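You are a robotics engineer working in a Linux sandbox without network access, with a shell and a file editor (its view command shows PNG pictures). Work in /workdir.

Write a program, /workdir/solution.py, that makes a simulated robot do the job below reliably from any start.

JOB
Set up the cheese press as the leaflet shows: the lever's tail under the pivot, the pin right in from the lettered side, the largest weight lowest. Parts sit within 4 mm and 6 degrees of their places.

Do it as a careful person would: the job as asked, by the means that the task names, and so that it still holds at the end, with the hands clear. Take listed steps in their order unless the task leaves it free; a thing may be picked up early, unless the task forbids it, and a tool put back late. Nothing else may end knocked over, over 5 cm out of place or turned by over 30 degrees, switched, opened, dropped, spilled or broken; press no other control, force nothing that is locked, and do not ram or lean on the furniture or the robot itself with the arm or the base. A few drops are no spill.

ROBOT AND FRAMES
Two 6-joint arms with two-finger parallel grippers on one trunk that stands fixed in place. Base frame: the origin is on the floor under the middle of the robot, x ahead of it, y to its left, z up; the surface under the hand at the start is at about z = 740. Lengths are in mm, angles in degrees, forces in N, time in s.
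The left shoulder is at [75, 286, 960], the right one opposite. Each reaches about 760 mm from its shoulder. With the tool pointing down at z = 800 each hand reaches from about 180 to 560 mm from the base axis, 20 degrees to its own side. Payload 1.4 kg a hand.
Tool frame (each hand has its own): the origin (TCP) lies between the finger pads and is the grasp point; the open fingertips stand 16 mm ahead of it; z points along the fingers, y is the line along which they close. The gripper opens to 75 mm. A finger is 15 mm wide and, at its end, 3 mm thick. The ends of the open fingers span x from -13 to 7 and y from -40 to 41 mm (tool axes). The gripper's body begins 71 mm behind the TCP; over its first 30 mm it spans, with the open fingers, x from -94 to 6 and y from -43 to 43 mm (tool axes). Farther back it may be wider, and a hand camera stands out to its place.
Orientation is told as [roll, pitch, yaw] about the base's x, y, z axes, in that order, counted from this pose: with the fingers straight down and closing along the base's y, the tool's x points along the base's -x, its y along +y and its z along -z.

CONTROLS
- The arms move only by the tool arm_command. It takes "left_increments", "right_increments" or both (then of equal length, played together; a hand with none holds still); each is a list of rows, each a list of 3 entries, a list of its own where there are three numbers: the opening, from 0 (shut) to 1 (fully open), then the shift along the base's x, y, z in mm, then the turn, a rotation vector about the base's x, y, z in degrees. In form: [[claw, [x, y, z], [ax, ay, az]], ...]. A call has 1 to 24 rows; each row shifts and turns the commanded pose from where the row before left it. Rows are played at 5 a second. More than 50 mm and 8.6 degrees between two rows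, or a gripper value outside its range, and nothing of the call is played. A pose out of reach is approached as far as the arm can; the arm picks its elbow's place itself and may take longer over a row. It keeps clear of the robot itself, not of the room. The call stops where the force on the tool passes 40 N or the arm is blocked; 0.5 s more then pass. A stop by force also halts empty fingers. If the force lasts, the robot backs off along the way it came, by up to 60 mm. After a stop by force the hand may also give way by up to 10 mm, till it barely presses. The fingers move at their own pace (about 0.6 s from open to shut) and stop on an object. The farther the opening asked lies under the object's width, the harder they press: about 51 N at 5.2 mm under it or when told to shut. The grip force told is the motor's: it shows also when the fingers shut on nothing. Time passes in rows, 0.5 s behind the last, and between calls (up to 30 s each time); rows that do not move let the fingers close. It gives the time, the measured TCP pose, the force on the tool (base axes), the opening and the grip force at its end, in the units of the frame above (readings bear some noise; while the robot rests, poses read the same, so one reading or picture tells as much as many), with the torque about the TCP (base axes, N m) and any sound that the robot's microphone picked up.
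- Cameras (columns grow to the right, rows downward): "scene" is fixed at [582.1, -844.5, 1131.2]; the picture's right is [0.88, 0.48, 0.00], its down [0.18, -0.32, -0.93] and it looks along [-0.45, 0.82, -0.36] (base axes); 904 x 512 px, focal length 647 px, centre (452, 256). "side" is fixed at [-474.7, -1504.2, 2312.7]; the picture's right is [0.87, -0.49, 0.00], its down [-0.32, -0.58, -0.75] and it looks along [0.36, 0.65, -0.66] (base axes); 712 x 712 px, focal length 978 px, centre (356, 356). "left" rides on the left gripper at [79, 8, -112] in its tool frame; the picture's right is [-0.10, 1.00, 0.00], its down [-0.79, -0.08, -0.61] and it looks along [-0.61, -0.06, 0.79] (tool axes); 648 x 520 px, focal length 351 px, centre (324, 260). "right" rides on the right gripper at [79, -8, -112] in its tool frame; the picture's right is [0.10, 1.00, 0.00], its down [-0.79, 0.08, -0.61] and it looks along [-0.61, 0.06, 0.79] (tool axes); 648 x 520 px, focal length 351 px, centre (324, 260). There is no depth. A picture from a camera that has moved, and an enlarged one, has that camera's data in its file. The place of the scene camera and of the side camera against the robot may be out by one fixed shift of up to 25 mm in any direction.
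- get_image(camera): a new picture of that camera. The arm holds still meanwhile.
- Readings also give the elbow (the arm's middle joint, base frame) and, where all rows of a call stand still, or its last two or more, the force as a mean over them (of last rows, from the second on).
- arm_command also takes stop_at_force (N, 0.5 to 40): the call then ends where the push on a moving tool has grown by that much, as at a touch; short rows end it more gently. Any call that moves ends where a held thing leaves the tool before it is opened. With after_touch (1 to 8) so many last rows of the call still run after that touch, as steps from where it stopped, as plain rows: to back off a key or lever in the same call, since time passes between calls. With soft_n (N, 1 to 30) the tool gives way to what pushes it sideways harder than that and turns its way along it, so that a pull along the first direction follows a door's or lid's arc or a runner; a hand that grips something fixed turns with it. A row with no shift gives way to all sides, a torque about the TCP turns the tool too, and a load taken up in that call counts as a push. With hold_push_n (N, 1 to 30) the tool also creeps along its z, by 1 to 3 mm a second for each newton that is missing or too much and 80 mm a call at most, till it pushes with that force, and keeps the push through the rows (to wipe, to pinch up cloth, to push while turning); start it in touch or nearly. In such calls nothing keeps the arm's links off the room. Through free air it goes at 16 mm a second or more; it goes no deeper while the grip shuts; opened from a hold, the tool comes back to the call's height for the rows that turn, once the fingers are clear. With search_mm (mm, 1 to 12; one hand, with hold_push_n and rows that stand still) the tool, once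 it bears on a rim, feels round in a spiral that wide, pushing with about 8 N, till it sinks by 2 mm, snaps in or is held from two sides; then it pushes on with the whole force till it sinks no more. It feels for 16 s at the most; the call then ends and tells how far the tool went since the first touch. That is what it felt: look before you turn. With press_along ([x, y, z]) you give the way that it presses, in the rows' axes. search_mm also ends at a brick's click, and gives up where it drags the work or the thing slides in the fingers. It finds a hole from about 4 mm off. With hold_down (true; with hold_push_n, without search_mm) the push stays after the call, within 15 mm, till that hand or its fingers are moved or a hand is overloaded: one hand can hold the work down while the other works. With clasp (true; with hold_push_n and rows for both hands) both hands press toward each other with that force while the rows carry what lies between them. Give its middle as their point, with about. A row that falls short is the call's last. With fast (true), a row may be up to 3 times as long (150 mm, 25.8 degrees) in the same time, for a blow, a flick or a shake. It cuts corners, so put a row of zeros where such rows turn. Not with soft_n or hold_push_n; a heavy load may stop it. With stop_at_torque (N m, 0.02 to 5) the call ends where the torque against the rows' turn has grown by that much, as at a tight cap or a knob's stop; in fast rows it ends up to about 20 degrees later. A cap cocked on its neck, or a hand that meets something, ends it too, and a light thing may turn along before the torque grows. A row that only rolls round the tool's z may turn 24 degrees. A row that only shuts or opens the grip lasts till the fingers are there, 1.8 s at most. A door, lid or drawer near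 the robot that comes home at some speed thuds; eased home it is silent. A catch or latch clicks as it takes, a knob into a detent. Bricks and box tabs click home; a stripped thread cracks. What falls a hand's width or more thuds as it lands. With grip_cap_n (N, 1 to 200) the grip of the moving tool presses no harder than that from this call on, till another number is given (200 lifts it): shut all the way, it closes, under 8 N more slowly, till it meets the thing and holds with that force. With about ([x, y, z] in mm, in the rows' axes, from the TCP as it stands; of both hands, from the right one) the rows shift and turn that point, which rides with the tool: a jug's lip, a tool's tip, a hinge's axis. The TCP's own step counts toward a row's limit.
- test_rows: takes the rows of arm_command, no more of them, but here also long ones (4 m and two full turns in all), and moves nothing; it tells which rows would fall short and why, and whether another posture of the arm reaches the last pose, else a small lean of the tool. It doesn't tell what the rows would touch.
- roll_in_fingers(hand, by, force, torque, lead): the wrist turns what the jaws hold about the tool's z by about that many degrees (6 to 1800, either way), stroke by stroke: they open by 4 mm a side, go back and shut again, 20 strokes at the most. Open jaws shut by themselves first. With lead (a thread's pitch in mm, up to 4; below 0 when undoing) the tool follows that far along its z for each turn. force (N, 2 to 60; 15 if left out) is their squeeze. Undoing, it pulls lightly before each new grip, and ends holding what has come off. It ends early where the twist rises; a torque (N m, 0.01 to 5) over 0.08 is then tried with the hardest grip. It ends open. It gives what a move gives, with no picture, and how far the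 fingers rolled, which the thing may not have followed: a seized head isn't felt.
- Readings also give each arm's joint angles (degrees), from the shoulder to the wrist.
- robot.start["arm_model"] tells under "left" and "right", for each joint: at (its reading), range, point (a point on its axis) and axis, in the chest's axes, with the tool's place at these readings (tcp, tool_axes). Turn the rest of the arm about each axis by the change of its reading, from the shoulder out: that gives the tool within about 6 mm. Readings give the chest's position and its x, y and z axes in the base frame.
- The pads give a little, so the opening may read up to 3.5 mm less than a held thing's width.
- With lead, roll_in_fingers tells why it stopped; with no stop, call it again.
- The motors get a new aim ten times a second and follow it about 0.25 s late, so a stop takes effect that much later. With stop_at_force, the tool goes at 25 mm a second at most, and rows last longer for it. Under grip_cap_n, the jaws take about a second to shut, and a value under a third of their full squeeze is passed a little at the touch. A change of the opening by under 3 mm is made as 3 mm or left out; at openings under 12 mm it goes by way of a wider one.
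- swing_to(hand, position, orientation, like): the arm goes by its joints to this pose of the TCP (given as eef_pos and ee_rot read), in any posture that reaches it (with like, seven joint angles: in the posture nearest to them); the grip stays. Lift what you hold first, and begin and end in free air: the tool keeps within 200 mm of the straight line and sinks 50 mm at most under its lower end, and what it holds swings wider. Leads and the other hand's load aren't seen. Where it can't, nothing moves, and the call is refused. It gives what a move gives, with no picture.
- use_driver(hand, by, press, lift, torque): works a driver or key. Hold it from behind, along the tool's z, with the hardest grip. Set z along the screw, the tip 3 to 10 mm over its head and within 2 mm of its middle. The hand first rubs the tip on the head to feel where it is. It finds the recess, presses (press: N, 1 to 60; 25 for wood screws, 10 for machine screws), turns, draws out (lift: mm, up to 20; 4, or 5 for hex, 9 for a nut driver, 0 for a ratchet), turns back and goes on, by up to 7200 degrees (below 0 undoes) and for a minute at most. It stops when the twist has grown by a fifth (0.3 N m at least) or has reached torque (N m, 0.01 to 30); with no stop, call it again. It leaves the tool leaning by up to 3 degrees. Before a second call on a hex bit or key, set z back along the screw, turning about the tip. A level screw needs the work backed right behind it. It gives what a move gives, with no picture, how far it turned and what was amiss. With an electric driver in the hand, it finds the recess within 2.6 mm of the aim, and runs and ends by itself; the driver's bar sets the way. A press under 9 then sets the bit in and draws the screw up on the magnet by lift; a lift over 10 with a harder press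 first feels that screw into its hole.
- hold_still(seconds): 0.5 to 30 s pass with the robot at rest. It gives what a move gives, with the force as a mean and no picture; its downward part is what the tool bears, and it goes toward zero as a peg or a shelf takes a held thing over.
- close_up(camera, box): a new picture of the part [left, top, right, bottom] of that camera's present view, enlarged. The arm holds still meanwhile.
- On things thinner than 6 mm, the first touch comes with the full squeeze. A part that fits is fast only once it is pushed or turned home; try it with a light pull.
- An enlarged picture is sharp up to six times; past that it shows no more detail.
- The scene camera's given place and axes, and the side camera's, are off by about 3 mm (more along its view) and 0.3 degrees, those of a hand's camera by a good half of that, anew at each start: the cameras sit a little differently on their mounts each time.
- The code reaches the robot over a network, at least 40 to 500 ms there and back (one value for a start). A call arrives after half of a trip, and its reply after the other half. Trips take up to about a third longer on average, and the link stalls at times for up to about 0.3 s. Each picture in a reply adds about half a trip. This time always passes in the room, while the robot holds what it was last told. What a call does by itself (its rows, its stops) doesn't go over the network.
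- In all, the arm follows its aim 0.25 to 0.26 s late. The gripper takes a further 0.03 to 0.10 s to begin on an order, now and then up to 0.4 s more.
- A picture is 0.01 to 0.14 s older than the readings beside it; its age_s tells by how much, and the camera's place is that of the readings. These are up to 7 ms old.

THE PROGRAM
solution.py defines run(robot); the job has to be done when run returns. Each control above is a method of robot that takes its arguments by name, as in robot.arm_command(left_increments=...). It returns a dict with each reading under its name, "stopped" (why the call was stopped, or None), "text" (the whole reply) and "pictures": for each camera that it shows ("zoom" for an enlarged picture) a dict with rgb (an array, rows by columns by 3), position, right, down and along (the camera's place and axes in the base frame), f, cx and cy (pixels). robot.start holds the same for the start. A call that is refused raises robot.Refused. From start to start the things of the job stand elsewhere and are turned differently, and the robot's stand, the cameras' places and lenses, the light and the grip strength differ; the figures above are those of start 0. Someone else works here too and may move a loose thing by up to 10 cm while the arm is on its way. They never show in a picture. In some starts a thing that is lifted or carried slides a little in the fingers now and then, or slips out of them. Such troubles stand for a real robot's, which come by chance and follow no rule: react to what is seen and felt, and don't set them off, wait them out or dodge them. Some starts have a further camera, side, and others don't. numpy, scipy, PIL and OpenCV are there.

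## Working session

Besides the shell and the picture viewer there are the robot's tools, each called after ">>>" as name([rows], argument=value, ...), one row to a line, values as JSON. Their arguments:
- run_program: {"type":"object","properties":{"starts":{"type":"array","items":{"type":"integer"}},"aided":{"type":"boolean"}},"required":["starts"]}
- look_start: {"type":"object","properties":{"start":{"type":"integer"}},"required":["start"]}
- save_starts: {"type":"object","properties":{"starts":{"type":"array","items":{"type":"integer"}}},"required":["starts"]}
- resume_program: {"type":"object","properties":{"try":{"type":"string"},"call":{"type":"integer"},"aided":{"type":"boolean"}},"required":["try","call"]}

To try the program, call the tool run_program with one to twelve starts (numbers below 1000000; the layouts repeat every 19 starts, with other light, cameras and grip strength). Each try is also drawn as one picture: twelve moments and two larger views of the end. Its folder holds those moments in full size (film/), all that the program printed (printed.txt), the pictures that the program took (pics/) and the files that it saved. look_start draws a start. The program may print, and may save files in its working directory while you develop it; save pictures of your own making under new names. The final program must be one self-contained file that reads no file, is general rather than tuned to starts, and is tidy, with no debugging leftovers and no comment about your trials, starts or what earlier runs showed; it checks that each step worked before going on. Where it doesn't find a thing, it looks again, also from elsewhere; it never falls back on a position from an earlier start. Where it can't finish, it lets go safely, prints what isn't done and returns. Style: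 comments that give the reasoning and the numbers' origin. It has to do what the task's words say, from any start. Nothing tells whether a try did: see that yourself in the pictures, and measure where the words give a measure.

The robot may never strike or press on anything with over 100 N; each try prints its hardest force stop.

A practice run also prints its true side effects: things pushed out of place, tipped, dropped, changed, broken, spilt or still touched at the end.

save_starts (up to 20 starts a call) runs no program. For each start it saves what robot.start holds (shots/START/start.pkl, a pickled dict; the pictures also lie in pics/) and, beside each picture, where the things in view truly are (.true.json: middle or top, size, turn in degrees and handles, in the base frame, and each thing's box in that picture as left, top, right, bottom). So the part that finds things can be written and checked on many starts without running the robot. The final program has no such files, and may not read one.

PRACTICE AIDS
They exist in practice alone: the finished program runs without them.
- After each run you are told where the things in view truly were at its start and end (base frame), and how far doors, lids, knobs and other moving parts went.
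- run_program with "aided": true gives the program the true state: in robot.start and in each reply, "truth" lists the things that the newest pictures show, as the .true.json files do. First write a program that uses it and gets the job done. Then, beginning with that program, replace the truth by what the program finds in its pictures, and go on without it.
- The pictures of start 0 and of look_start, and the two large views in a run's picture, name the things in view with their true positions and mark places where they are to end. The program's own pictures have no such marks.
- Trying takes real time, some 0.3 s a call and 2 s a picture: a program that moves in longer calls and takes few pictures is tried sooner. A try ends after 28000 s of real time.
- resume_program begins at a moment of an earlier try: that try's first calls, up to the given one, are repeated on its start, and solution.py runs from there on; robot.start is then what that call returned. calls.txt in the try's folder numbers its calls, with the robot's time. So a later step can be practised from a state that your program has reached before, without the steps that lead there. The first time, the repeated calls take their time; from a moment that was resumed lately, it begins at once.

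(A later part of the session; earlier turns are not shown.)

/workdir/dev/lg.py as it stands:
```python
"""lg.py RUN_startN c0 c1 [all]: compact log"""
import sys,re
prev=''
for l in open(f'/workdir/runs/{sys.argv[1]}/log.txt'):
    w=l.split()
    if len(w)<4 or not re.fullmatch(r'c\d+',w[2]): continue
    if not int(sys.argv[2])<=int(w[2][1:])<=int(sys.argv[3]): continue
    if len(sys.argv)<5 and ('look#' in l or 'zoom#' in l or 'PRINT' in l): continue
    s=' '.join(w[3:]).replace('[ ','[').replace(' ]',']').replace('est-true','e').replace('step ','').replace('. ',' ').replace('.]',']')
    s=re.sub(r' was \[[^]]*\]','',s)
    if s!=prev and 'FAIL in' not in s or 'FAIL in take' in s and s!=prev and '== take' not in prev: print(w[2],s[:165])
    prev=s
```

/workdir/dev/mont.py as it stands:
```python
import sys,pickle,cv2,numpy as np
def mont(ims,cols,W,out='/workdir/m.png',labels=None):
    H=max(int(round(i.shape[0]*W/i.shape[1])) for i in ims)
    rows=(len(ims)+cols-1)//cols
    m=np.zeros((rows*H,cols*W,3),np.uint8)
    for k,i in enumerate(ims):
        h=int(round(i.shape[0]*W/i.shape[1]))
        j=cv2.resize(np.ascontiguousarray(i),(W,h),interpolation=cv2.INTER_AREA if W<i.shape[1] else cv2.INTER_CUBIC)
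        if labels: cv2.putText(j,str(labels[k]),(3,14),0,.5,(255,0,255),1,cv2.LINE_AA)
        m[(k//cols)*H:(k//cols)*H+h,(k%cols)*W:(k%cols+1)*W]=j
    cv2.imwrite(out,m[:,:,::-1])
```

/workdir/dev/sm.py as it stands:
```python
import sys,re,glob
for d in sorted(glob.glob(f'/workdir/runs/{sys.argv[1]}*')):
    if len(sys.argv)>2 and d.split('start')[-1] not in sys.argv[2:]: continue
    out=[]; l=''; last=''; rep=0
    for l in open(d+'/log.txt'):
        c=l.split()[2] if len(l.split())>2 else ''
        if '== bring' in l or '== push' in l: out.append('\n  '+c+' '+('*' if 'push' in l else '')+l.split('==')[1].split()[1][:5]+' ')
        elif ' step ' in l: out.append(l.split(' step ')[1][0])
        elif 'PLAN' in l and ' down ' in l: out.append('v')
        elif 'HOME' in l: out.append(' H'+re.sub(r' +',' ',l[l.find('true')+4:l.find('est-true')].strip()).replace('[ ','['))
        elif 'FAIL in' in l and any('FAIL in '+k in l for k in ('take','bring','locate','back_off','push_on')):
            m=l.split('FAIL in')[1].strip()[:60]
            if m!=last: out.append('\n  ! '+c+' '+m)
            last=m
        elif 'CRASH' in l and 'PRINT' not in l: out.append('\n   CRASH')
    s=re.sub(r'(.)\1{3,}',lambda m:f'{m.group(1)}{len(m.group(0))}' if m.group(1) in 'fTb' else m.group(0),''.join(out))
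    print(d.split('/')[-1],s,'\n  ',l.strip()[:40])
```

```bash
cd /workdir; cat src/g_press.py src/h_planner.py
```

```text
# --------------------------------------------------------------------------- grips and places of the parts

ORDER = ('pan', 'plate', 'mold', 'follower', 'plunger', 'lever', 'pin', *WEIGHTS)     # the leaflet's steps
# The stack on the press's axis: what a part sits in, the height of its foot over the table, how deep it
# goes in, and the gap round it.
STACK = {'pan': ('base', 22, 9, 1.0), 'plate': ('pan', 26.5, 14, 1.5), 'mold': ('plate', 31.6, 15.5, 1.3),
         'follower': ('mold', 76.4, 23.5, 1.0), 'plunger': ('follower', 88.7, 24, 0.5)}
PIVOT = np.array([-83.0, 0, 0])     # under the pivot, in the base's axes
AXIS = np.array([1.0, 0, 0])        # the stack is kept a little away from the post, to which the lever pushes it
HOLE = np.array([0, 0, 62.0])       # the middle of the plunger's holes, in its axes
PIN_HEIGHT = STACK['plunger'][1] + HOLE[2]
PAD = np.array([-2.0, 0, 9])        # the middle of the finger pads, in the tool's axes
TIPS = np.array([[5.3, 0, 15.8], [-5.6, 0, 15.8]])
EYE = np.array([79, 0, -112])       # about where the hand's camera rides, from the task
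HOVER = 48.0                        # from so far the fingertips clear the top of any part by 10 mm

SUPPORTS = {**{name: STACK[name][0] for name in STACK}, 'lever': 'plunger', 'pin': 'plunger', **dict.fromkeys(WEIGHTS, 'lever')}

Grip = namedtuple('Grip', 'pose width cost firm')   # the tool's pose in the part's axes; firm enough to fit it by?


def pinches(place, closing, width, cost=0.0, leans=(-25, -15, 0, 12, 22, 30, 37, 43, 48, 55), firm=True):
    """Grips whose fingertips come down to a place: either way round, and leaning more or less to reach far."""
    grips = []
    for y in (closing, -closing):
        for lean in leans:
            axes = np.transpose([np.cross(y, -Z), y, -Z]) @ rot(-lean * Y)
            depth = ((TIPS - PAD) @ axes[2]).min()
            grips.append(Grip(frame(place - depth * Z - axes @ PAD, axes), width, cost + (lean / 40) ** 2, firm))
    return grips


def sighted(name, grips, height):
    """The grips, with a cost where the camera comes so near the part, or so low, that it sees it badly."""
    eyes = np.array([apply(grip.pose, EYE) for grip in grips])
    lacks = np.c_[55 - SHAPES[name].distance(eyes), height - eyes[:, 2]].clip(0)
    return [grip._replace(cost=grip.cost + lack @ lack / 15 ** 2) for grip, lack in zip(grips, lacks)]


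# Wide parts are taken by their wall.  The lever balances near x = 55, and the pin must be held far back
# on its head if the fingers are not to meet the plunger first.  Past 37 degrees its head hides its shank.
GRIPS = {'pan': pinches([0, 60.6, 6.5], Y, 3.2), 'plate': pinches([0, 49.5, 10], Y, 3),
         'mold': pinches([0, 44.85, 52], Y, 3.7), 'follower': pinches([0, 0, 18], Y, 40),
         'plunger': pinches([0, 0, 48], Y, 34) + pinches([0, 0, 40], X, 28, 0.7),
         'lever': [grip for x in range(40, 116, 15)
                   for grip in sighted('lever', pinches([x, 0, 10], Y, 16, ((x - 55) / 35) ** 2), 45)],
         'pin': [grip._replace(firm=abs(grip.pose[2, 0]) < np.sin(np.radians(38))) for x in (-11, -13, -15, -17)
                 for grip in sighted('pin', pinches([x, 0, -6], Y, 20.8, ((x + 11) / 7) ** 2), 72)],
         **{name: pinches([0, 0, 2.5], Y, 2 * radius) for name, radius in WEIGHTS.items()}}
# A part that has fallen over is taken with the hand leaning one way, and stands once it leans the other way.
# The lever then has only its spike to offer.  Where the hand can't lean so, it first moves the part as it lies.
RIGHTING, LYING = (-55, -48, -42, 62, 70), (-120, -105, -90, -75, 80, 92, 105, 120)
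GRIPS['mold'] += pinches([0, 44.85, 52], Y, 3.7, 0, RIGHTING)
GRIPS['plunger'] += [grip for leans in (RIGHTING, LYING) for height, closing, width in ((48, Y, 34), (40, X, 28))
                     for grip in pinches([0, 0, height], closing, width, 0.7 * closing[0], leans, leans is RIGHTING)]
GRIPS['lever'] += pinches([SPIKE, 0, 42], X, 8, 4, (55, *RIGHTING), False)
GRIPS['lever'] += [grip._replace(pose=frame(12 * Z, side * 90 * X) @ grip.pose) for side in (1, -1) for x in (45, 75, 105)
                   for grip in pinches([x, 0, -4], Y, 24, ((x - 55) / 35) ** 2, (-15, 0, 22, 43), False)]
# Poses of the tool, in the base's axes, from which its camera looks across the pin at the pin's head.
VANTAGES = pinches([0, -17, PIN_HEIGHT + 65], Y, 20) + pinches([0, -17, PIN_HEIGHT + 65], X, 20, 1, (-15, 0, 12, 22))


def opening_to_take(width):
    return min(75, width + 18)


def opening_to_leave(width):
    """A finger outside the plate's wall has only 4 mm of room in the pan."""
    return min(75, width + (6 if width < 10 else 12))


def backed(tools, distance):
    """Tool poses drawn back from a grip: upwards, as far as the plane between the fingers allows."""
    y, z = tools[..., :3, 1], tools[..., :3, 2]
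    tools = tools.copy()
    tools[..., :3, 3] += distance * unit(Z - y * y[..., 2:] - 0.05 * z)
    return tools


def likenesses(name):
    """Turns after which a part looks the same."""
    if name == 'pin':
        return hinge(np.zeros(3), X, np.arange(0, 360, 60))
    return spin(np.arange(0, 360, 15 if name in ROUND else 180 if name == 'plunger' else 360))


def liberties(name):
    """Turns that do not matter once a part is in its place, and what each costs."""
    if name == 'pin':
        rolls = np.arange(-45, 46, 15)
        return hinge(np.zeros(3), X, rolls), abs(rolls) / 15
    return likenesses(name), np.zeros(len(likenesses(name)))


# A part passes its stops in turn, moving against `out`.  It leaves one when its leading point is within the
# slack along each of the stop's axes.  At a tight stop it may be in touch, and must not be pushed for long.
Stop = namedtuple('Stop', 'pose point out slack tight')
LOOSE = 4.0     # slack in a direction in which the part is guided anyway


def approach(seat, depth, gap, point=ORIGIN, out=Z):
    """Stops on a straight way to the mouth of a hole of this depth, with this gap across.

    The steps shrink towards the mouth, which gives the arm's error time to die down.
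    """
    gate = 0.55 + 0.4 * np.asarray(gap)
    return [Stop(seat @ frame((depth + distance) * out), point, out, np.where(out, along, gate + more), False)
            for distance, more, along in ((20, 7, 8), (11, 2.5, 3), (6, 1, 2.5), (2.5, 0, 1.6))]


def entry(seat, depth, point=ORIGIN, out=Z):
    """Stops within the hole, so close that a jam brings no more than some 20 N; the last lies 1 mm too deep."""
    return [Stop(seat @ frame(distance * out), point, out, np.where(out, 2.4, LOOSE), True)
            for distance in spaced(depth - 6, -1, 9)]


def drawn(place, target, most):
    """The place moved towards a target, by so much at the most."""
    return place + unit(target - place) * min(norm(target - place), most)


def route_stack(world, name):
    """A part goes in on the axis of the one below.  Then it is drawn to the press's, or the gaps would add up."""
    below, height, depth, gap = STACK[name]
    place = world.relative(below, 'base')[0][:3, 3] * [1, 1, 0]
    mouth, inside, seat = (world.pose('base') @ frame(drawn(place, AXIS, most) + Z * height)
                           for most in (0.2 * gap, 2.5, np.inf))
    last = Stop(seat @ frame(-Z), HOLE * (name == 'plunger'), Z, np.array([1.3, 1.3, 2.4]), True)
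    return [*approach(mouth, depth, gap), *entry(inside, depth)[:-1], last]


def spike_seat(world, name):
    """The collar is 26 high, and each weight 14."""
    return world.pose('lever') @ frame([SPIKE, 0, 26 + 14 * list(WEIGHTS).index(name)])


def route_weight(world, name):
    """Once it is on the spike, a weight draws the lever, and with it the whole stack, to the middle of the press."""
    seat, depth = spike_seat(world, name), 48 - 14 * list(WEIGHTS).index(name)
    pull = apply(inv(seat) @ world.pose('base'), AXIS + [SPIKE, 0, PIN_HEIGHT + 62 - depth]) * [1, 1, 0]
    stops = entry(seat @ frame(Z + drawn(ORIGIN, pull, 2.5)), depth - 1)
    if name == 'large weight':
        stops[-2] = stops[-2]._replace(slack=np.array([1.3, 1.3, 2.4]))
    return approach(seat, depth, 2.0) + stops


def fork_of(world):
    """The middle of the plunger's holes as a pose in the base's axes, with x pointing away from the post."""
    plunger = world.relative('plunger', 'base')[0]
    return plunger @ frame(HOLE, 180 * (plunger[0, 0] < 0) * Z)


def trapped(world, name):
    """Whether a part can no longer be lifted out: the lever holds the plunger down, and the pin holds the lever."""
    return world.parent.get({'plunger': 'lever', 'lever': 'pin'}.get(name)) == 'plunger'


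def swung(place):
    """The pose of the lever's hole at this place, with the tail in its slot."""
    return frame(place, angle_about(Z, X, place - PIVOT) * Z)


def route_lever(world, name):
    """The lever drops into the fork with its tail short of the post, and draws the fork to the middle of the press.

    Raised by 7 mm and dipping by 7 degrees, it then slides under the pivot with over 4 mm to spare above and
    below, so it does not drag the plunger along.  At last it levels out with the holes in line.
    A pinned plunger only tilts at first, so the lever has to go past the middle to draw the follower there.
    """
    fork = fork_of(world)
    place = 0.7 * AXIS[0] if trapped(world, name) else np.clip(fork[0, 3], -0.3, 2.6)     # the slot ends at -1
    level = frame([place, 0, PIN_HEIGHT])

    def lever(hole, shift, dip):
        return world.pose('base') @ hole @ frame(shift, -dip * Y) @ frame(-12 * Z)

    above = lever(frame(fork[:3, 3], yaw_of(fork) * Z), [35, 0, 11], 0)
    sinking = [entry(between(above, lever(level, [35, 0, 11], 0), share), 15, -35 * X)[index]
               for index, share in enumerate((0.2, 0.6, 1))]
    sinking[-1] = sinking[-1]._replace(slack=np.array([LOOSE, 1.0, 2.4]))
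    slot, tail, middle = lever(level, [3, 0, 7], 7), np.array([-97, 0, 12]), np.array([70, 0, 12])
    past = np.clip(1.5 * (AXIS - world.relative('follower', 'base')[0][:3, 3]), [-1, -2, 0], [3.5, 2, 0])
    past = level @ swung(past * trapped(world, name))
    return [*approach(above, 15, [8, 0.7, 0], -35 * X), *sinking,
            *approach(slot, 24, [0, 1, 4], tail, X)[2:], *entry(slot, 24, tail, X),
            Stop(lever(past, 2.5 * Z, 2), middle, Z, np.array([0.8, 1.2, 2.0]), False),
            Stop(lever(level, -Z, 0), middle, Z, np.array([1.1, 1.3, 2.4]), True)]


def route_pin(world, name):
    """The pin is aimed at the plunger's hole.

    Inside, the light plunger follows the pin wherever that strays, so the aim then lies half way to where
    the lever's hole is when all stands level.  The head only just meets the fork, which would give way.
    """
    fork, tip = fork_of(world), 42 * X
    place = np.array([np.clip(world.relative('lever', 'base')[0][0, 3], -0.5, 2), fork[1, 3], PIN_HEIGHT])
    mouth, seat = (world.pose('base') @ between(fork, swung(place), share) @ frame(-17 * Y, 90 * Z) for share in (0.2, 0.5))
    last = Stop(seat @ frame(X), tip, -X, np.array([2.6, LOOSE, LOOSE]), True)
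    return [*approach(mouth, 42, 1.5, tip, -X), *entry(seat, 42, tip, -X)[:-1], last]


def route_home(world, name, turn=UPRIGHT):
    """The stops by which a part goes to its place as the press stands now, turned by one of its liberties."""
    route = {'lever': route_lever, 'pin': route_pin}.get(name, route_stack if name in STACK else route_weight)
    return [stop._replace(pose=stop.pose @ turn) for stop in route(world, name)]


def turn_now(world, name):
    """The liberty that is nearest to the way in which a part is turned at present."""
    turns = liberties(name)[0]
    return turns[norm(rotvec(inv(route_home(world, name)[-1].pose @ turns) @ world.pose(name))).argmin()]


def route_down(spot):
    """The stops by which a part is put down in the open."""
    up = spot[2, :3].round()
    return [Stop(raised(spot, height), ORIGIN, up, np.where(up, slack, 8), height < 0)
            for height, slack in ((25, 8), (5, 3), (-1, 2.0))]


def fault(world, name):
    """How far a part is from its place; under 1, it is well within the 4 mm and 6 degrees that the job allows.

    The pin's taper finds the lever's hole from 3 mm off, so lever and plunger must be nearer along the lever.
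    Across it, the spike strays 1.7 times as far as the middle of the lever.  A pinned lever answers for the
    stack too, which nothing else can move any more.
    """
    stop = route_home(world, name)[-1]
    seat = stop.pose @ frame((stop.slack @ abs(stop.out) - 1.3) * stop.out)
    if name in WEIGHTS:
        seat = spike_seat(world, name)
    pose = inv(seat) @ world.pose(name)
    allowed = {'plunger': (1.9, 3, 3), 'lever': (1.7, 1.8, 4), 'pin': (1.8, 3.3, 3.3)}.get(name, (3.3, 3.3, 3))
    shift = (apply(pose, stop.point) - stop.point) / allowed
    axes = [2] if name in ROUND else [0] if name == 'pin' else [0, 2]
    turn = np.degrees(np.arccos(min(1, *abs(pose[axes, axes]))))
    stack = 1.45 * fault(world, 'follower') if name == 'lever' and trapped(world, name) else 0
    return max(norm(shift[:2]), abs(shift[2]), turn / 4.5, stack)
# ---------------------------------------------------------------------------------------- planning

# A part goes home, turned by `pose`, or it is put down at `pose` to be taken again in another grip.
Plan = namedtuple('Plan', 'cost hand grip likeness home pose')


class Planner:
    """Chooses hands, grips and ways.  A cost of 1 is a slight drawback; one of 4 is near the limit."""
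    REGRIP = 7.0    # the cost of putting a part down on the way
    WIDE = 20.0     # room wanted in passing: the arm's error, and the corners that it cuts

    def __init__(self, world):
        self.world, self.fixtures = world, [(TRUNK, world.chest)]
        self.random = np.random.default_rng(0)

    def obstacles(self, skip):
        return self.fixtures + [(SHAPES[name], self.world.pose(name)) for name in self.world.things() if name != skip]

    @staticmethod
    def gaps(balls, obstacles):
        """Room round each ball (..., 4), told up to 30 mm."""
        centres, radii = balls[..., :3].reshape(-1, 3), balls[..., 3].ravel()
        gaps = np.minimum(centres[:, 2] - TABLE - radii, 30)
        for shape, pose in obstacles:
            near = norm(centres - apply(pose, shape.middle)) < shape.radius + radii + 30
            if near.any():
                gaps[near] = np.minimum(gaps[near], shape.distance(apply(inv(pose), centres[near])) - radii[near])
        return gaps.reshape(balls.shape[:-1])

    def body(self, hand, joints, carried):
        """The arm's balls, with those that its tool carries, at these joint readings."""
        world, chain = self.world, self.world.chains[hand]
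        true = world.bent(hand, joints)
        balls = np.concatenate([chain.balls(true), np.broadcast_to(carried, true.shape[:-1] + carried.shape)], -2)
        balls[..., -len(carried):, :3] = apply(chain.tool(true), carried[:, :3])
        balls[..., :3] = apply(world.mean[hand + ' root'], balls[..., :3])
        return balls

    def strain(self, hand, tools):
        """The cost of holding the tool at these poses, for the joints' limits and the arm's reach."""
        joints, spare = self.world.joints_for(hand, tools)
        freedom = self.world.chains[hand].freedom(joints)
        cost = ((15 - freedom).clip(0) / 7) ** 2 + ((35 - spare).clip(0) / 16) ** 2
        return np.where((freedom < 2.5) | (spare < 4), np.inf, cost), joints

    def handling(self, hand, name, routes, grips, opening):
        """The cost of each route (r, s, 4, 4) of a part in each grip, with the move to or from its last pose."""
        costs, obstacles = np.full((len(routes), len(grips)), np.inf), self.obstacles(name)
        for index, grip in enumerate(grips):
            tools = routes @ grip.pose
            strain, joints = self.strain(hand, np.concatenate([tools, backed(tools[:, -1:], HOVER)], 1))
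            able = np.isfinite(strain).all(1)
            if able.any():
                carried = hand_balls(opening(grip.width), HANDS[hand])
                if opening is opening_to_leave:
                    shut = hand_balls(grip.width, HANDS[hand])
                    carried = np.vstack([carried, shut[shut[:, 2] > -40]])
                # The camera has to see past the beam, which is drawn too large.
                sight = np.linspace(EYE, TIPS[0], 8)
                carried = np.vstack([carried, np.insert(sight, 3, -15, -1)])
                balls = self.body(hand, joints[able], carried)
                gaps = self.gaps(balls, obstacles)
                if opening is opening_to_take:
                    own = SHAPES[name].distance(apply(grip.pose, carried[:, :3])) - carried[:, 3]
                    gaps[..., -len(own):] = np.minimum(gaps[..., -len(own):], own + 5)
                # The fingertips are steered by sight; the farther a part is from them, the more room it needs.
                far = norm(balls[0, 0, :, :3] - apply(tools[able][0, 0], TIPS[0]))
                wanted, least = np.minimum(0.15 * far - 1, self.WIDE), np.minimum(0.04 * far - 2, 5)
                lack = ((wanted - gaps) / (wanted - least)).max((1, 2)).clip(0)
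                costs[able, index] = np.where(lack > 1, np.inf, 4 * lack ** 2 + strain[able].max(1))
        return costs

    def spots(self, name, foot):
        """Poses in which a part, turned onto this foot, can rest firmly on the boards or on the table between them."""
        world, shape = self.world, SHAPES[name]
        covered = np.vstack([apply(world.pose(floor), SHAPES[floor].skin) for floor in FLOORS if floor in world.mean])
        low, high = covered.min(0) + 25, covered.max(0) - 25
        places = np.stack(np.meshgrid(spaced(low[0], high[0], 35), spaced(low[1], high[1], 35), 0), -1).reshape(-1, 3)
        places[:, 2] = world.floor(places)
        level = world.floor(places[:, None] + circle(min(shape.radius, 45), 0, 15)) == places[:, 2:]
        rest = frame(-np.r_[apply(foot, shape.middle)[:2], apply(foot, shape.skin)[:, 2].min()]) @ foot
        poses = np.concatenate([frame(place) @ spin(np.arange(0, 360, 20)) @ rest for place in places[level.all(1)]])
        # Raised by 15 mm, a part is still within 12 mm of any block that it would stand on or touch.
        skin = apply(poses, thinned(shape.skin, 120)) + 15 * Z
        bounds = ConvexHull(covered[:, :2]).equations
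        within = (skin[..., :2] @ bounds[:, :2].T + bounds[:, 2]).max((1, 2)) < -5
        return poses[within & (self.gaps(np.insert(skin, 3, 0, -1), self.obstacles(name)).min(1) > 12)]

    def stages(self, name, home):
        """Where a part may be brought next: as routes, the costs of going on from them, and the poses for a plan.

        They are worked out backwards, and only as far as they are asked for: home, then places to stand from
        which one grip leads home, or two, and for a fallen part places to lie from which it can be stood up.
        """
        grips, up = GRIPS[name], self.world.pose(name)[2, :3]
        ends = dict.fromkeys(HANDS, np.inf)     # the cost of going on with the part in each grip
        if home:
            turns, onward = liberties(name)
            routes = thinned(np.array([stop.pose for stop in route_home(self.world, name)]), 4) @ turns[:, None]
            fit = np.where([grip.firm for grip in grips], 0, np.inf)
            yield routes, onward, turns
        side = np.round(up / abs(up).max() * 0.500001)
        for foot in [UPRIGHT, UPRIGHT] + [frame(turn=least_turn(side, Z))] * (not side[2]):
            spots = self.spots(name, foot)[:, None]
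            costs = np.full(len(spots), np.inf if home else 0)
            for hand in HANDS if home else ():
                leaving = self.handling(hand, name, routes, grips, opening_to_leave) + onward[:, None] + fit
                ends[hand] = np.minimum(ends[hand], leaving.min(0, initial=np.inf) + [grip.cost for grip in grips])
                able = np.flatnonzero(np.isfinite(ends[hand]))
                taking = self.handling(hand, name, spots, [grips[i] for i in able], opening_to_take) + ends[hand][able]
                costs = np.minimum(costs, taking.min(1, initial=np.inf))
            routes, onward, fit = spots[np.isfinite(costs)], costs[np.isfinite(costs)] + self.REGRIP, 0
            # Short ways are better, but none is of no use.  A fallen part is held badly, and should not be swung about.
            moves = routes[:, 0] - self.world.pose(name)
            way = norm(moves[:, :2, 3]) + 12 * SHAPES[name].radius * norm(moves[:, :3, 0]) * (not side[2])
            yield routes, onward + way / 1000 + 3 * (way < 25), routes[:, 0]

    def choose(self, name, holder=None, home=True, whim=0):
        """The best way on for a part that lies about, or that a hand holds in a grip (hand, grip).

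        With a whim, costs are changed by chance, so that what has failed is not simply repeated.
        """
        world, grips, like = self.world, GRIPS[name], likenesses(name)
        starts = {}     # for each hand: grips, their costs at the start, and the likenesses that give those
        if holder:
            starts[holder[0]] = [holder[1]], np.zeros(1), like[:1]
        for hand in () if holder else HANDS:
            costs = self.handling(hand, name, (world.pose(name) @ like)[:, None], grips, opening_to_take)
            costs += whim * self.random.random(costs.shape) + whim * self.random.random(len(grips))
            starts[hand] = grips, costs.min(0) + [grip.cost for grip in grips], like[costs.argmin(0)]
        best, least = None, min(costs.min() for _, costs, _ in starts.values())
        for regrips, (routes, onward, poses) in enumerate(self.stages(name, home), not home):
            for hand, (grips, costs, likes) in starts.items():
                able = np.flatnonzero(np.isfinite(costs) & [grip.firm or regrips > 0 for grip in grips])
                totals = self.handling(hand, name, routes, [grips[i] for i in able], opening_to_leave)
                totals += costs[able] + onward[:, None]
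                if totals.min(initial=np.inf) < (best.cost if best else np.inf):
                    route, grip = np.unravel_index(totals.argmin(), totals.shape)
                    best = Plan(totals.min(), hand, grips[able[grip]], likes[able[grip]], not regrips, poses[route])
            if best and best.cost < least + (regrips + 1) * self.REGRIP or np.isinf(least):
                break
        if not best:
            raise Failure(f'no hand can reach the {name} and bring it on')
        return best

    def vantage(self, busy):
        """A hand, rather the busy one, and a pose of its tool from which to look across the pin; None without one."""
        base = self.world.pose('base')
        options = [(cost + grip.cost + (hand != busy), hand, base @ grip.pose) for hand in HANDS
                   for cost, grip in zip(self.handling(hand, 'base', base[None, None], VANTAGES, opening_to_take)[0], VANTAGES)]
        cost, *choice = min(options, key=lambda option: option[0])
        return choice if np.isfinite(cost) else None

    def way(self, hand, tool, opening, load=None):
        """Joint readings by way of which the tool comes to a pose: the lowest clear ones, or the least tight."""
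        world, chain = self.world, self.world.chains[hand]
        other = next(name for name in HANDS if name != hand)
        parked = self.body(other, world.posture[other][0], hand_balls(75, HANDS[other]))
        trunk, *obstacles = self.obstacles(load) + [(Balls(parked), frame())]
        carried = np.vstack([hand_balls(width, HANDS[hand]) for width in {opening, round(world.posture[hand][1])}])
        if load:
            skin = apply(world.relative(load, hand)[0], thinned(SHAPES[load].skin, 150))
            carried = np.vstack([carried, np.insert(skin, 3, 0, -1)])
        tools = np.array([world.pose(hand), tool])

        def gaps(balls):
            """The load, made of balls without a radius, need not keep the guard's distance from the trunk."""
            return np.minimum(self.gaps(balls, obstacles), self.gaps(balls, [trunk]) + 20 * (balls[..., 3] == 0))

        def lifted(pose, pull, height):
            """Joint readings for the pose at a height, leaning outwards if it is hard to reach there."""
            pose = frame([pull, 0, height - pose[2, 3]]) @ pose
            leans = np.arange(0, 41, 5)
            axis = unit(np.cross(pose[:3, 3] - chain.points[0], Z))
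            strain, joints = self.strain(hand, hinge(pose[:3, 3], axis, leans) @ pose)
            return joints[(strain + (leans / 20) ** 2).argmin()] if np.isfinite(strain).any() else None

        def lack(way):
            """How much room is missing at the tightest place.  Near either end a ball needs no more than it has there."""
            joints = np.vstack([np.linspace(a, b, 2 + int(abs(b - a).max() / 2)) for a, b in zip(way, way[1:])])
            balls = self.body(hand, joints, carried)
            wanted = (end_gaps[:, None] - 2 + 0.3 * (norm(balls[..., :3] - end_balls[:, None, :, :3]) - 40).clip(0)).min(0)
            return (np.minimum(wanted, self.WIDE) - gaps(balls)).max()

        def ways():
            """Straight there, then over ever greater heights, then with the best corners so far moved at random."""
            yield ends
            top = tools[:, 2, 3].max()
            for pull in (0, -50, 50):
                for height in np.arange(top, max(top + 70, 1040), 22):
                    ups = [lifted(pose, pull, height) for pose in tools]
                    if all(up is not None for up in ups):
                        yield np.array([ends[0], *ups, ends[1]])
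            for tries in range(300):
                if least < 2 + tries / 30:
                    return
                way = best.copy() if len(best) > 2 else np.linspace(*ends, 4)
                way[1 + tries % 2] += self.random.normal(size=6) * self.random.choice([2, 4, 8])
                if np.isfinite(self.strain(hand, world.flange(hand, way[1:-1].clip(chain.low, chain.high)))[0]).all():
                    yield way

        ends = np.array([world.posture[hand][0], world.joints_for(hand, tool)[0].clip(chain.low + 2, chain.high - 2)])
        end_balls = self.body(hand, ends, carried)
        end_gaps, best, least = gaps(end_balls), None, np.inf
        for way in ways():
            missing = lack(way)
            if missing < least - 0.5:
                best, least = way, missing
            if least < 1:
                break
        if least > 0.75 * self.WIDE:
            raise Failure(f'the {hand} arm has no clear way')
        return best
```

```bash
cd /workdir/dev; cat t83.py; export OMP_NUM_THREADS=1; time python3 t83.py 028_start308 plunger 91 92 93 94 95 2>&1 | tail -30
```

```text
"""t83.py RUN name n...: replay a locate from recorded looks, verbosely"""
from dv import *
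np.set_printoptions(suppress=True,precision=1,linewidth=200)
run,N=sys.argv[1],sys.argv[2].replace('_',' '); R=records(run); views=[]; ims=[]
os_=World.support
def support(s,view,name,least,first=False):
    s.assume(view.posture); fit=s.fit(view,name); m=os_(s,view,name,least,first); p=s.pose(name)
    if fit.quality>.5 or not first and fit.quality:
        o=fit.outline
        print('     ' if not first else '  ',view.n,p[:3,3],'yaw %.0f up'%yaw_of(p),p[:3,2],'q %.2f c %.2f sh %.2f len %.0f m %.2f'%(fit.quality,fit.colour,fit.share,fit.length,m),'across %.0f %.2f'%(o.across.sum()*o.spacing,fit.met@o.across/max(o.across.sum(),1e-9)) if first else '')
    return m
World.support=support
for n in map(int,sys.argv[3:]):
    w,v,T=at_look(R,n); v.n=n; j=Job.__new__(Job); j.world=w; j.done=[p for p in ORDER if w.parent.get(p)==SUPPORTS[p]]
    if not views: near=j.searches_near(N)
    w.study(v,[N]); views.insert(0,v); t=time.process_time(); r=w.find(N,views,near,1.5*w.SURE/(2+len(views)),1); print(n,r,w.pose(N)[:3,3],'%.0fs'%(time.process_time()-t))
    ims.append(overlay(w,v,v.rgb,1,[N]) if r else v.rgb)
mont(ims,2,648)
   91 [ 567.2 -271.7  763.7] yaw 72 up [0. 1. 0.] q 0.51 c 0.99 sh 0.19 len 165 m 0.00 across 135 0.56
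91 False [ 559.3 -244.4  826.7] 4s
92 False [ 559.2 -244.5  826.7] 9s
93 False [ 559.2 -244.5  826.7] 10s
94 False [ 559.2 -244.5  826.7] 9s
   95 [567.2 -98.  762. ] yaw 80 up [-0. -0.  1.] q 0.72 c 1.00 sh 0.26 len 95 m 0.00 across 62 0.69
   95 [563.2 -94.  762. ] yaw 0 up [-0.  0.  1.] q 0.65 c 1.00 sh 0.24 len 64 m 0.00 across 56 0.71
95 False [ 559.3 -244.5  826.7] 10s
real	0m46.738s
user	0m45.586s
sys	0m0.963s
```

```bash
cd /workdir/dev; grep STOP ../runs/028_start316/log.txt | cut -c1-250; python3 sm.py 028 316 | cut -c1-220 | head -60
```

```text
1344 594.0 c294 STOP stopped in row 2 (left hand): the force on the tool passed its limit at 41 N (the readings are from after the stop); the commanded pose is now the measured one [('left_eef_pos', [473.9, 454.4, 788.0]), ('left_wrist_force', [1.1, 
1379 614.5 c306 STOP stopped in row 3 (left hand): the force on the tool passed its limit at 44 N (the readings are from after the stop); the commanded pose is now the measured one [('left_eef_pos', [472.7, 453.8, 787.6]), ('left_wrist_force', [1.0, 
1419 635.5 c318 STOP stopped in row 3 (left hand): the force on the tool passed its limit at 44 N (the readings are from after the stop); the commanded pose is now the measured one [('left_eef_pos', [473.5, 452.3, 787.7]), ('left_wrist_force', [-3.1,
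1450 654.1 c328 STOP stopped in row 6 (left hand): the force on the tool passed its limit at 44 N (the readings are from after the stop); the commanded pose is now the measured one [('left_eef_pos', [474.0, 453.2, 787.8]), ('left_wrist_force', [-2.9,
1489 673.1 c338 STOP stopped in row 7 (left hand): the force on the tool passed its limit at 42 N (the readings are from after the stop); the commanded pose is now the measured one [('left_eef_pos', [472.0, 454.4, 787.6]), ('left_wrist_force', [2.2, 
028_start316 
  ! c33 back_off dev drop
  c44 pan f5TTT H[0.9 -1.4 22. ]
  ! c78 take the plate is not where it was
  c90 plate fffTT H[0.9 -0.4 26. ]
  ! c125 back_off dev drop
  c138 mold f5T5 H[-0. 0.6 31. ]
  c176 follo f5T5 H[-0. 0.6 76. ]
  c228 plung f6T4 H[0. 1.6 88. ]vv
  ! c294 take the left arm stopped short (stopped in row 2 (left handv
  ! c306 take the left arm stopped short (stopped in row 3 (left handvv
  ! c328 take the left arm stopped short (stopped in row 6 (left handv
  ! c338 take the left arm stopped short (stopped in row 7 (left handv
  c350 lever vfT
  c380 lever f6TTTf7bbf22T7f5T H[3. -1. 137.]
  c572 *plung T H[1. 0.6 88. ]
  c593 pin 
  c603 pin vfT
  c628 *lever bbffT H[0.9 -1. 137. ]
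  c660 pin f6T6 H[-0.1 -17.4 150. ]
  c727 large fffT6 H[171.2 0.7 161. ]
  c777 mediu f4T5 H[171.1 -0.3 174. ]
  c824 small f4TTT H[170.2 0.7 188. ] 
   3368 1524.1 c858 END
```

View /workdir/m.png

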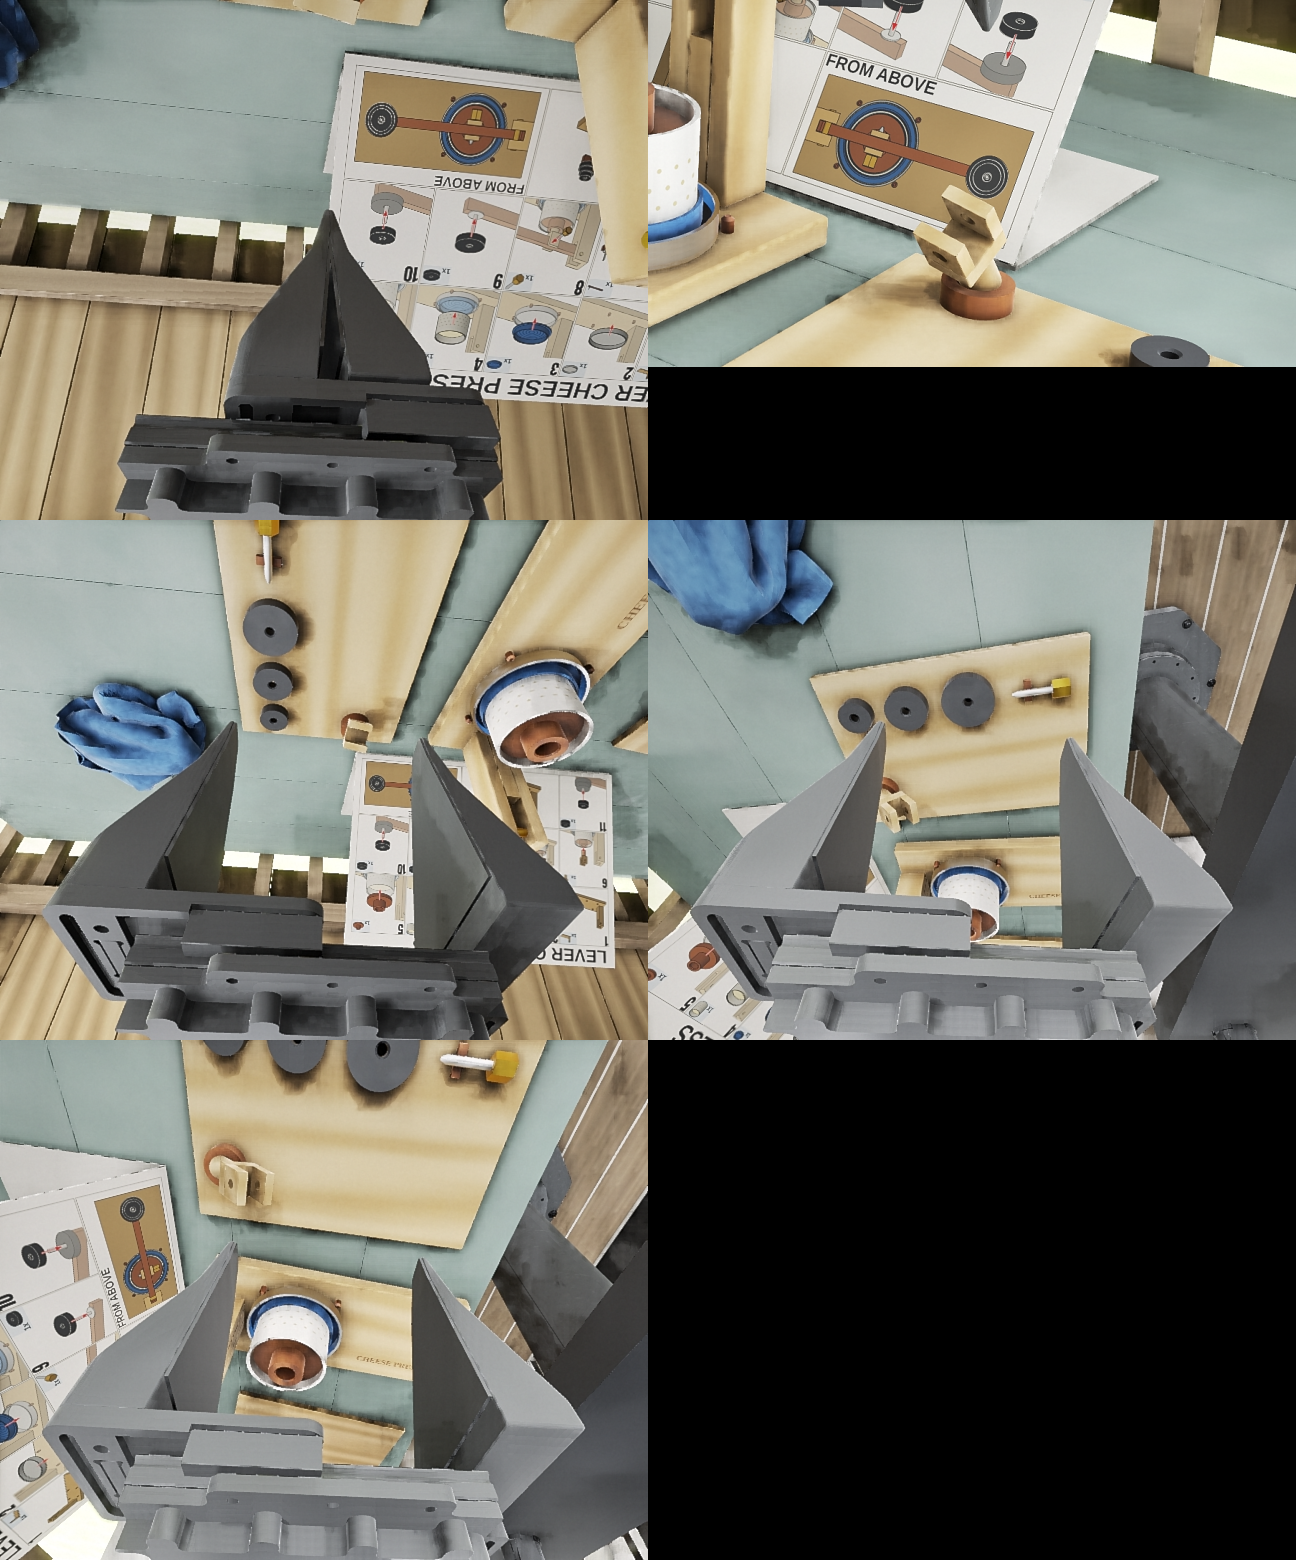

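```bash
cd /workdir/dev; python3 lg.py 028_start316 280 352 | cut -c1-260 | head -90
```

```text
c281 grip 0 -> 15.4
c282 DROPPED lever at 42 gap 0.0 None
c283 == locate lever
c284 find lever False [441 437.1 750]
c285 find lever True (array([437.8, 455.5, 744.1]), 'tilt 1') [441 437.1 750]
c285 == take lever
c285 PLAN lever left cost 14.2 down [406.2 352.5 750] pad [40 0 16.8] lean -0
c294 STOP stopped in row 2 (left hand): the force on the tool passed its limit at 41 N (the readings are from after the stop); the commanded pose is now the measured one 
c294 FAIL in take the left arm stopped short (stopped in row 2 (left hand): the force on the tool passed its limit at 41 N (the readings are from after the stop); the com
c297 glanced true [-341.2 -67.6 10] e [-18.2 0.4 -5.4]
c297 == take lever
c297 PLAN lever left cost 14.2 down [406 352.6 750] pad [40 0 16.8] lean -0
c306 STOP stopped in row 3 (left hand): the force on the tool passed its limit at 44 N (the readings are from after the stop); the commanded pose is now the measured one 
c306 FAIL in take the left arm stopped short (stopped in row 3 (left hand): the force on the tool passed its limit at 44 N (the readings are from after the stop); the com
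c309 glanced true [-341.2 -67.6 10] e [-18.1 0.4 -5.3]
c309 == take lever
c309 PLAN lever left cost 14.2 down [405.9 352.6 750] pad [40 0 16.8] lean -0
c318 STOP stopped in row 3 (left hand): the force on the tool passed its limit at 44 N (the readings are from after the stop); the commanded pose is now the measured one 
c318 FAIL in take the left arm stopped short (stopped in row 3 (left hand): the force on the tool passed its limit at 44 N (the readings are from after the stop); the com
c321 glanced true [-341.2 -67.6 10] e [-18.5 -0.3 -5.5]
c321 == take lever
c321 PLAN lever left cost 14.4 down [405.9 352.7 750] pad [40 0 16.8] lean -0
c328 STOP stopped in row 6 (left hand): the force on the tool passed its limit at 44 N (the readings are from after the stop); the commanded pose is now the measured one 
c328 FAIL in take the left arm stopped short (stopped in row 6 (left hand): the force on the tool passed its limit at 44 N (the readings are from after the stop); the com
c331 glanced true [-341.2 -67.6 10] e [-18.9 -1.1 -5.9]
c331 == take lever
c331 PLAN lever left cost 14.7 down [405.8 352.7 750] pad [40 0 16.8] lean -0
c338 STOP stopped in row 7 (left hand): the force on the tool passed its limit at 42 N (the readings are from after the stop); the commanded pose is now the measured one 
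c338 FAIL in take the left arm stopped short (stopped in row 7 (left hand): the force on the tool passed its limit at 42 N (the readings are from after the stop); the com
c341 glanced true [-341.2 -67.6 10] e [-19.4 -1.5 -6.1]
c341 == take lever
c341 PLAN lever left cost 14.8 down [405.7 352.7 750] pad [70 0 18.2] lean 12
c343 wide lever 6.0 True
c348 grip 0 -> 15.4
c350 == bring lever
c350 PLAN lever left cost 13.9 down [405.7 352.7 750] pad [69.8 -0.1 19] lean 11
```

```bash
cd /workdir/dev; cat dv.py | head -80; python3 lg.py 028_start316 282 298 all | cut -c1-300 | head -50
```

```text
from core import *
import pickle,time,sys
from mont import mont
NAMES={'cheese press base':'base','whey pan':'pan','draining plate':'plate','cheese mold':'mold','curd follower':'follower','forked plunger':'plunger','press lever':'lever','plunger pin':'pin','large iron weight':'large weight','medium iron weight':'medium weight','small iron weight':'small weight','cheese press leaflet':'leaflet'}
def truths(truth):
    P={}
    for t in truth:
        n=NAMES.get(t['name'])
        if t['name'].endswith('parts board'): n='right board' if t['size'][2]>20 else 'left board'
        if n=='pin': P[n]=frame(t['centre'],[0,0,t['yaw']+90])@frame([-12,0,0])
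        elif n=='leaflet': P[n]=frame(t['centre'],[0,0,t['yaw']+90])@frame([-96.5,0,-t['size'][2]/2])
        elif n: P[n]=frame(t['centre'],[0,0,t['yaw']])@frame([{'base':-50,'lever':-49}.get(n,0),0,-t['size'][2]/2])
    return P
def overlay(w,view,rgb,scale=1,names=None,fits=None):
    w=w.copy(); w.assume(view.posture)
    im=cv2.resize(rgb,None,fx=scale,fy=scale,interpolation=cv2.INTER_CUBIC); cam=inv(w.pose(view.camera))
    for n in names or w.things():
        pose=fits[n].pose if fits and n in fits else cam@w.pose(n)
        o=Outline(view,solids_shape(n,view),pose,w.solids(view,n))
        for u in (view.project(o.points)+.5)*scale-.5: cv2.circle(im,(int(u[0]*16),int(u[1]*16)),10,(255,0,0),-1,cv2.LINE_AA,4)
    return im
def load(path):
    L=pickle.load(open(path,'rb')); st=L[0][1]; w=World(st); V=[]; P=truths(st['truth'])
    for e in L:
        if e[0]=='pic':
            v=View(e[1],e[3],w.posture_of(e[4])); v.rgb=e[3]['rgb']; V.append(v)
    for e in L:
        if e[0]=='pic': P.update(truths(e[5]['truth']))
    S={}
    for c in ('right','left','scene'):
        S[c]=View(c,st['pictures'][c],w.posture_of(st)); S[c].rgb=st['pictures'][c]['rgb']
    return w,V,S,P
def records(run):
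    out=[]
    with open(f'/workdir/runs/{run}/rec.pkl','rb') as f:
        while True:
            try: out.append(pickle.load(f))
            except (EOFError,pickle.UnpicklingError): return out
def at_look(R,n):
    """world as it was before look n, the view, and the truth"""
    w=World(R[0][1]); st=next(r for r in R if r[0]=='state' and r[1]==n); vars(w).update(copy.deepcopy(st[2]))
    r=next(r for r in R if r[0]=='pic' and r[1]==n); p=dict(r[3]); p['rgb']=cv2.imdecode(p['rgb'],-1)
    v=View(r[2]['camera'],p,w.posture,cast_of(R[0][1],r[2]['camera'])); v.rgb=p['rgb']
    return w,v,r[4]
c282 DROPPED lever at 42 gap 0.0 None
c282 PRINT lever: dev drop
c283 == locate lever
c284 look#135 l leftB:0.94 leafl:0.87 base:0.59
c284 find lever False [441 437.1 750]
c285 zoom#136 s base:0.70 plung:0.75 leftB:0.46! pan:0.82 mold:0.86 leafl:0.92! follo:0.75 plate:0.78
c285 find lever True (array([437.8, 455.5, 744.1]), 'tilt 1') [441 437.1 750]
c285 == take lever
c285 PLAN lever left cost 14.2 down [406.2 352.5 750] pad [40 0 16.8] lean -0
c287 look#137 l lever:0.51 leftB:0.89 leafl:0.91 base:0.48!
c289 look#138 l lever:0.69 leftB:0.93 leafl:0.94
c291 look#139 l lever:0.71 leftB:0.91 leafl:0.95
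c293 look#140 l lever:0.78 leftB:0.52! leafl:0.65
c294 STOP stopped in row 2 (left hand): the force on the tool passed its limit at 41 N (the readings are from after the stop); the commanded pose is now the measured one 
c294 FAIL in take the left arm stopped short (stopped in row 2 (left hand): the force on the tool passed its limit at 41 N (the readings are from after the stop); the com
c294 PRINT lever: the left arm stopped short (stopped in row 2 (left hand): the force on the tool passed its limit at 41 N (the readings are from after the stop); the com
c296 look#141 l lever:0.67 leftB:0.86 leafl:0.91 base:0.56
c297 zoom#142 s base:0.70 plung:0.76 pan:0.81 mold:0.86 lever:0.74 leafl:0.90! leftB:0.68 plate:0.76 follo:0.72
c297 glanced true [-341.2 -67.6 10] e [-18.2 0.4 -5.4]
c297 == take lever
c297 PLAN lever left cost 14.2 down [406 352.6 750] pad [40 0 16.8] lean -0
```

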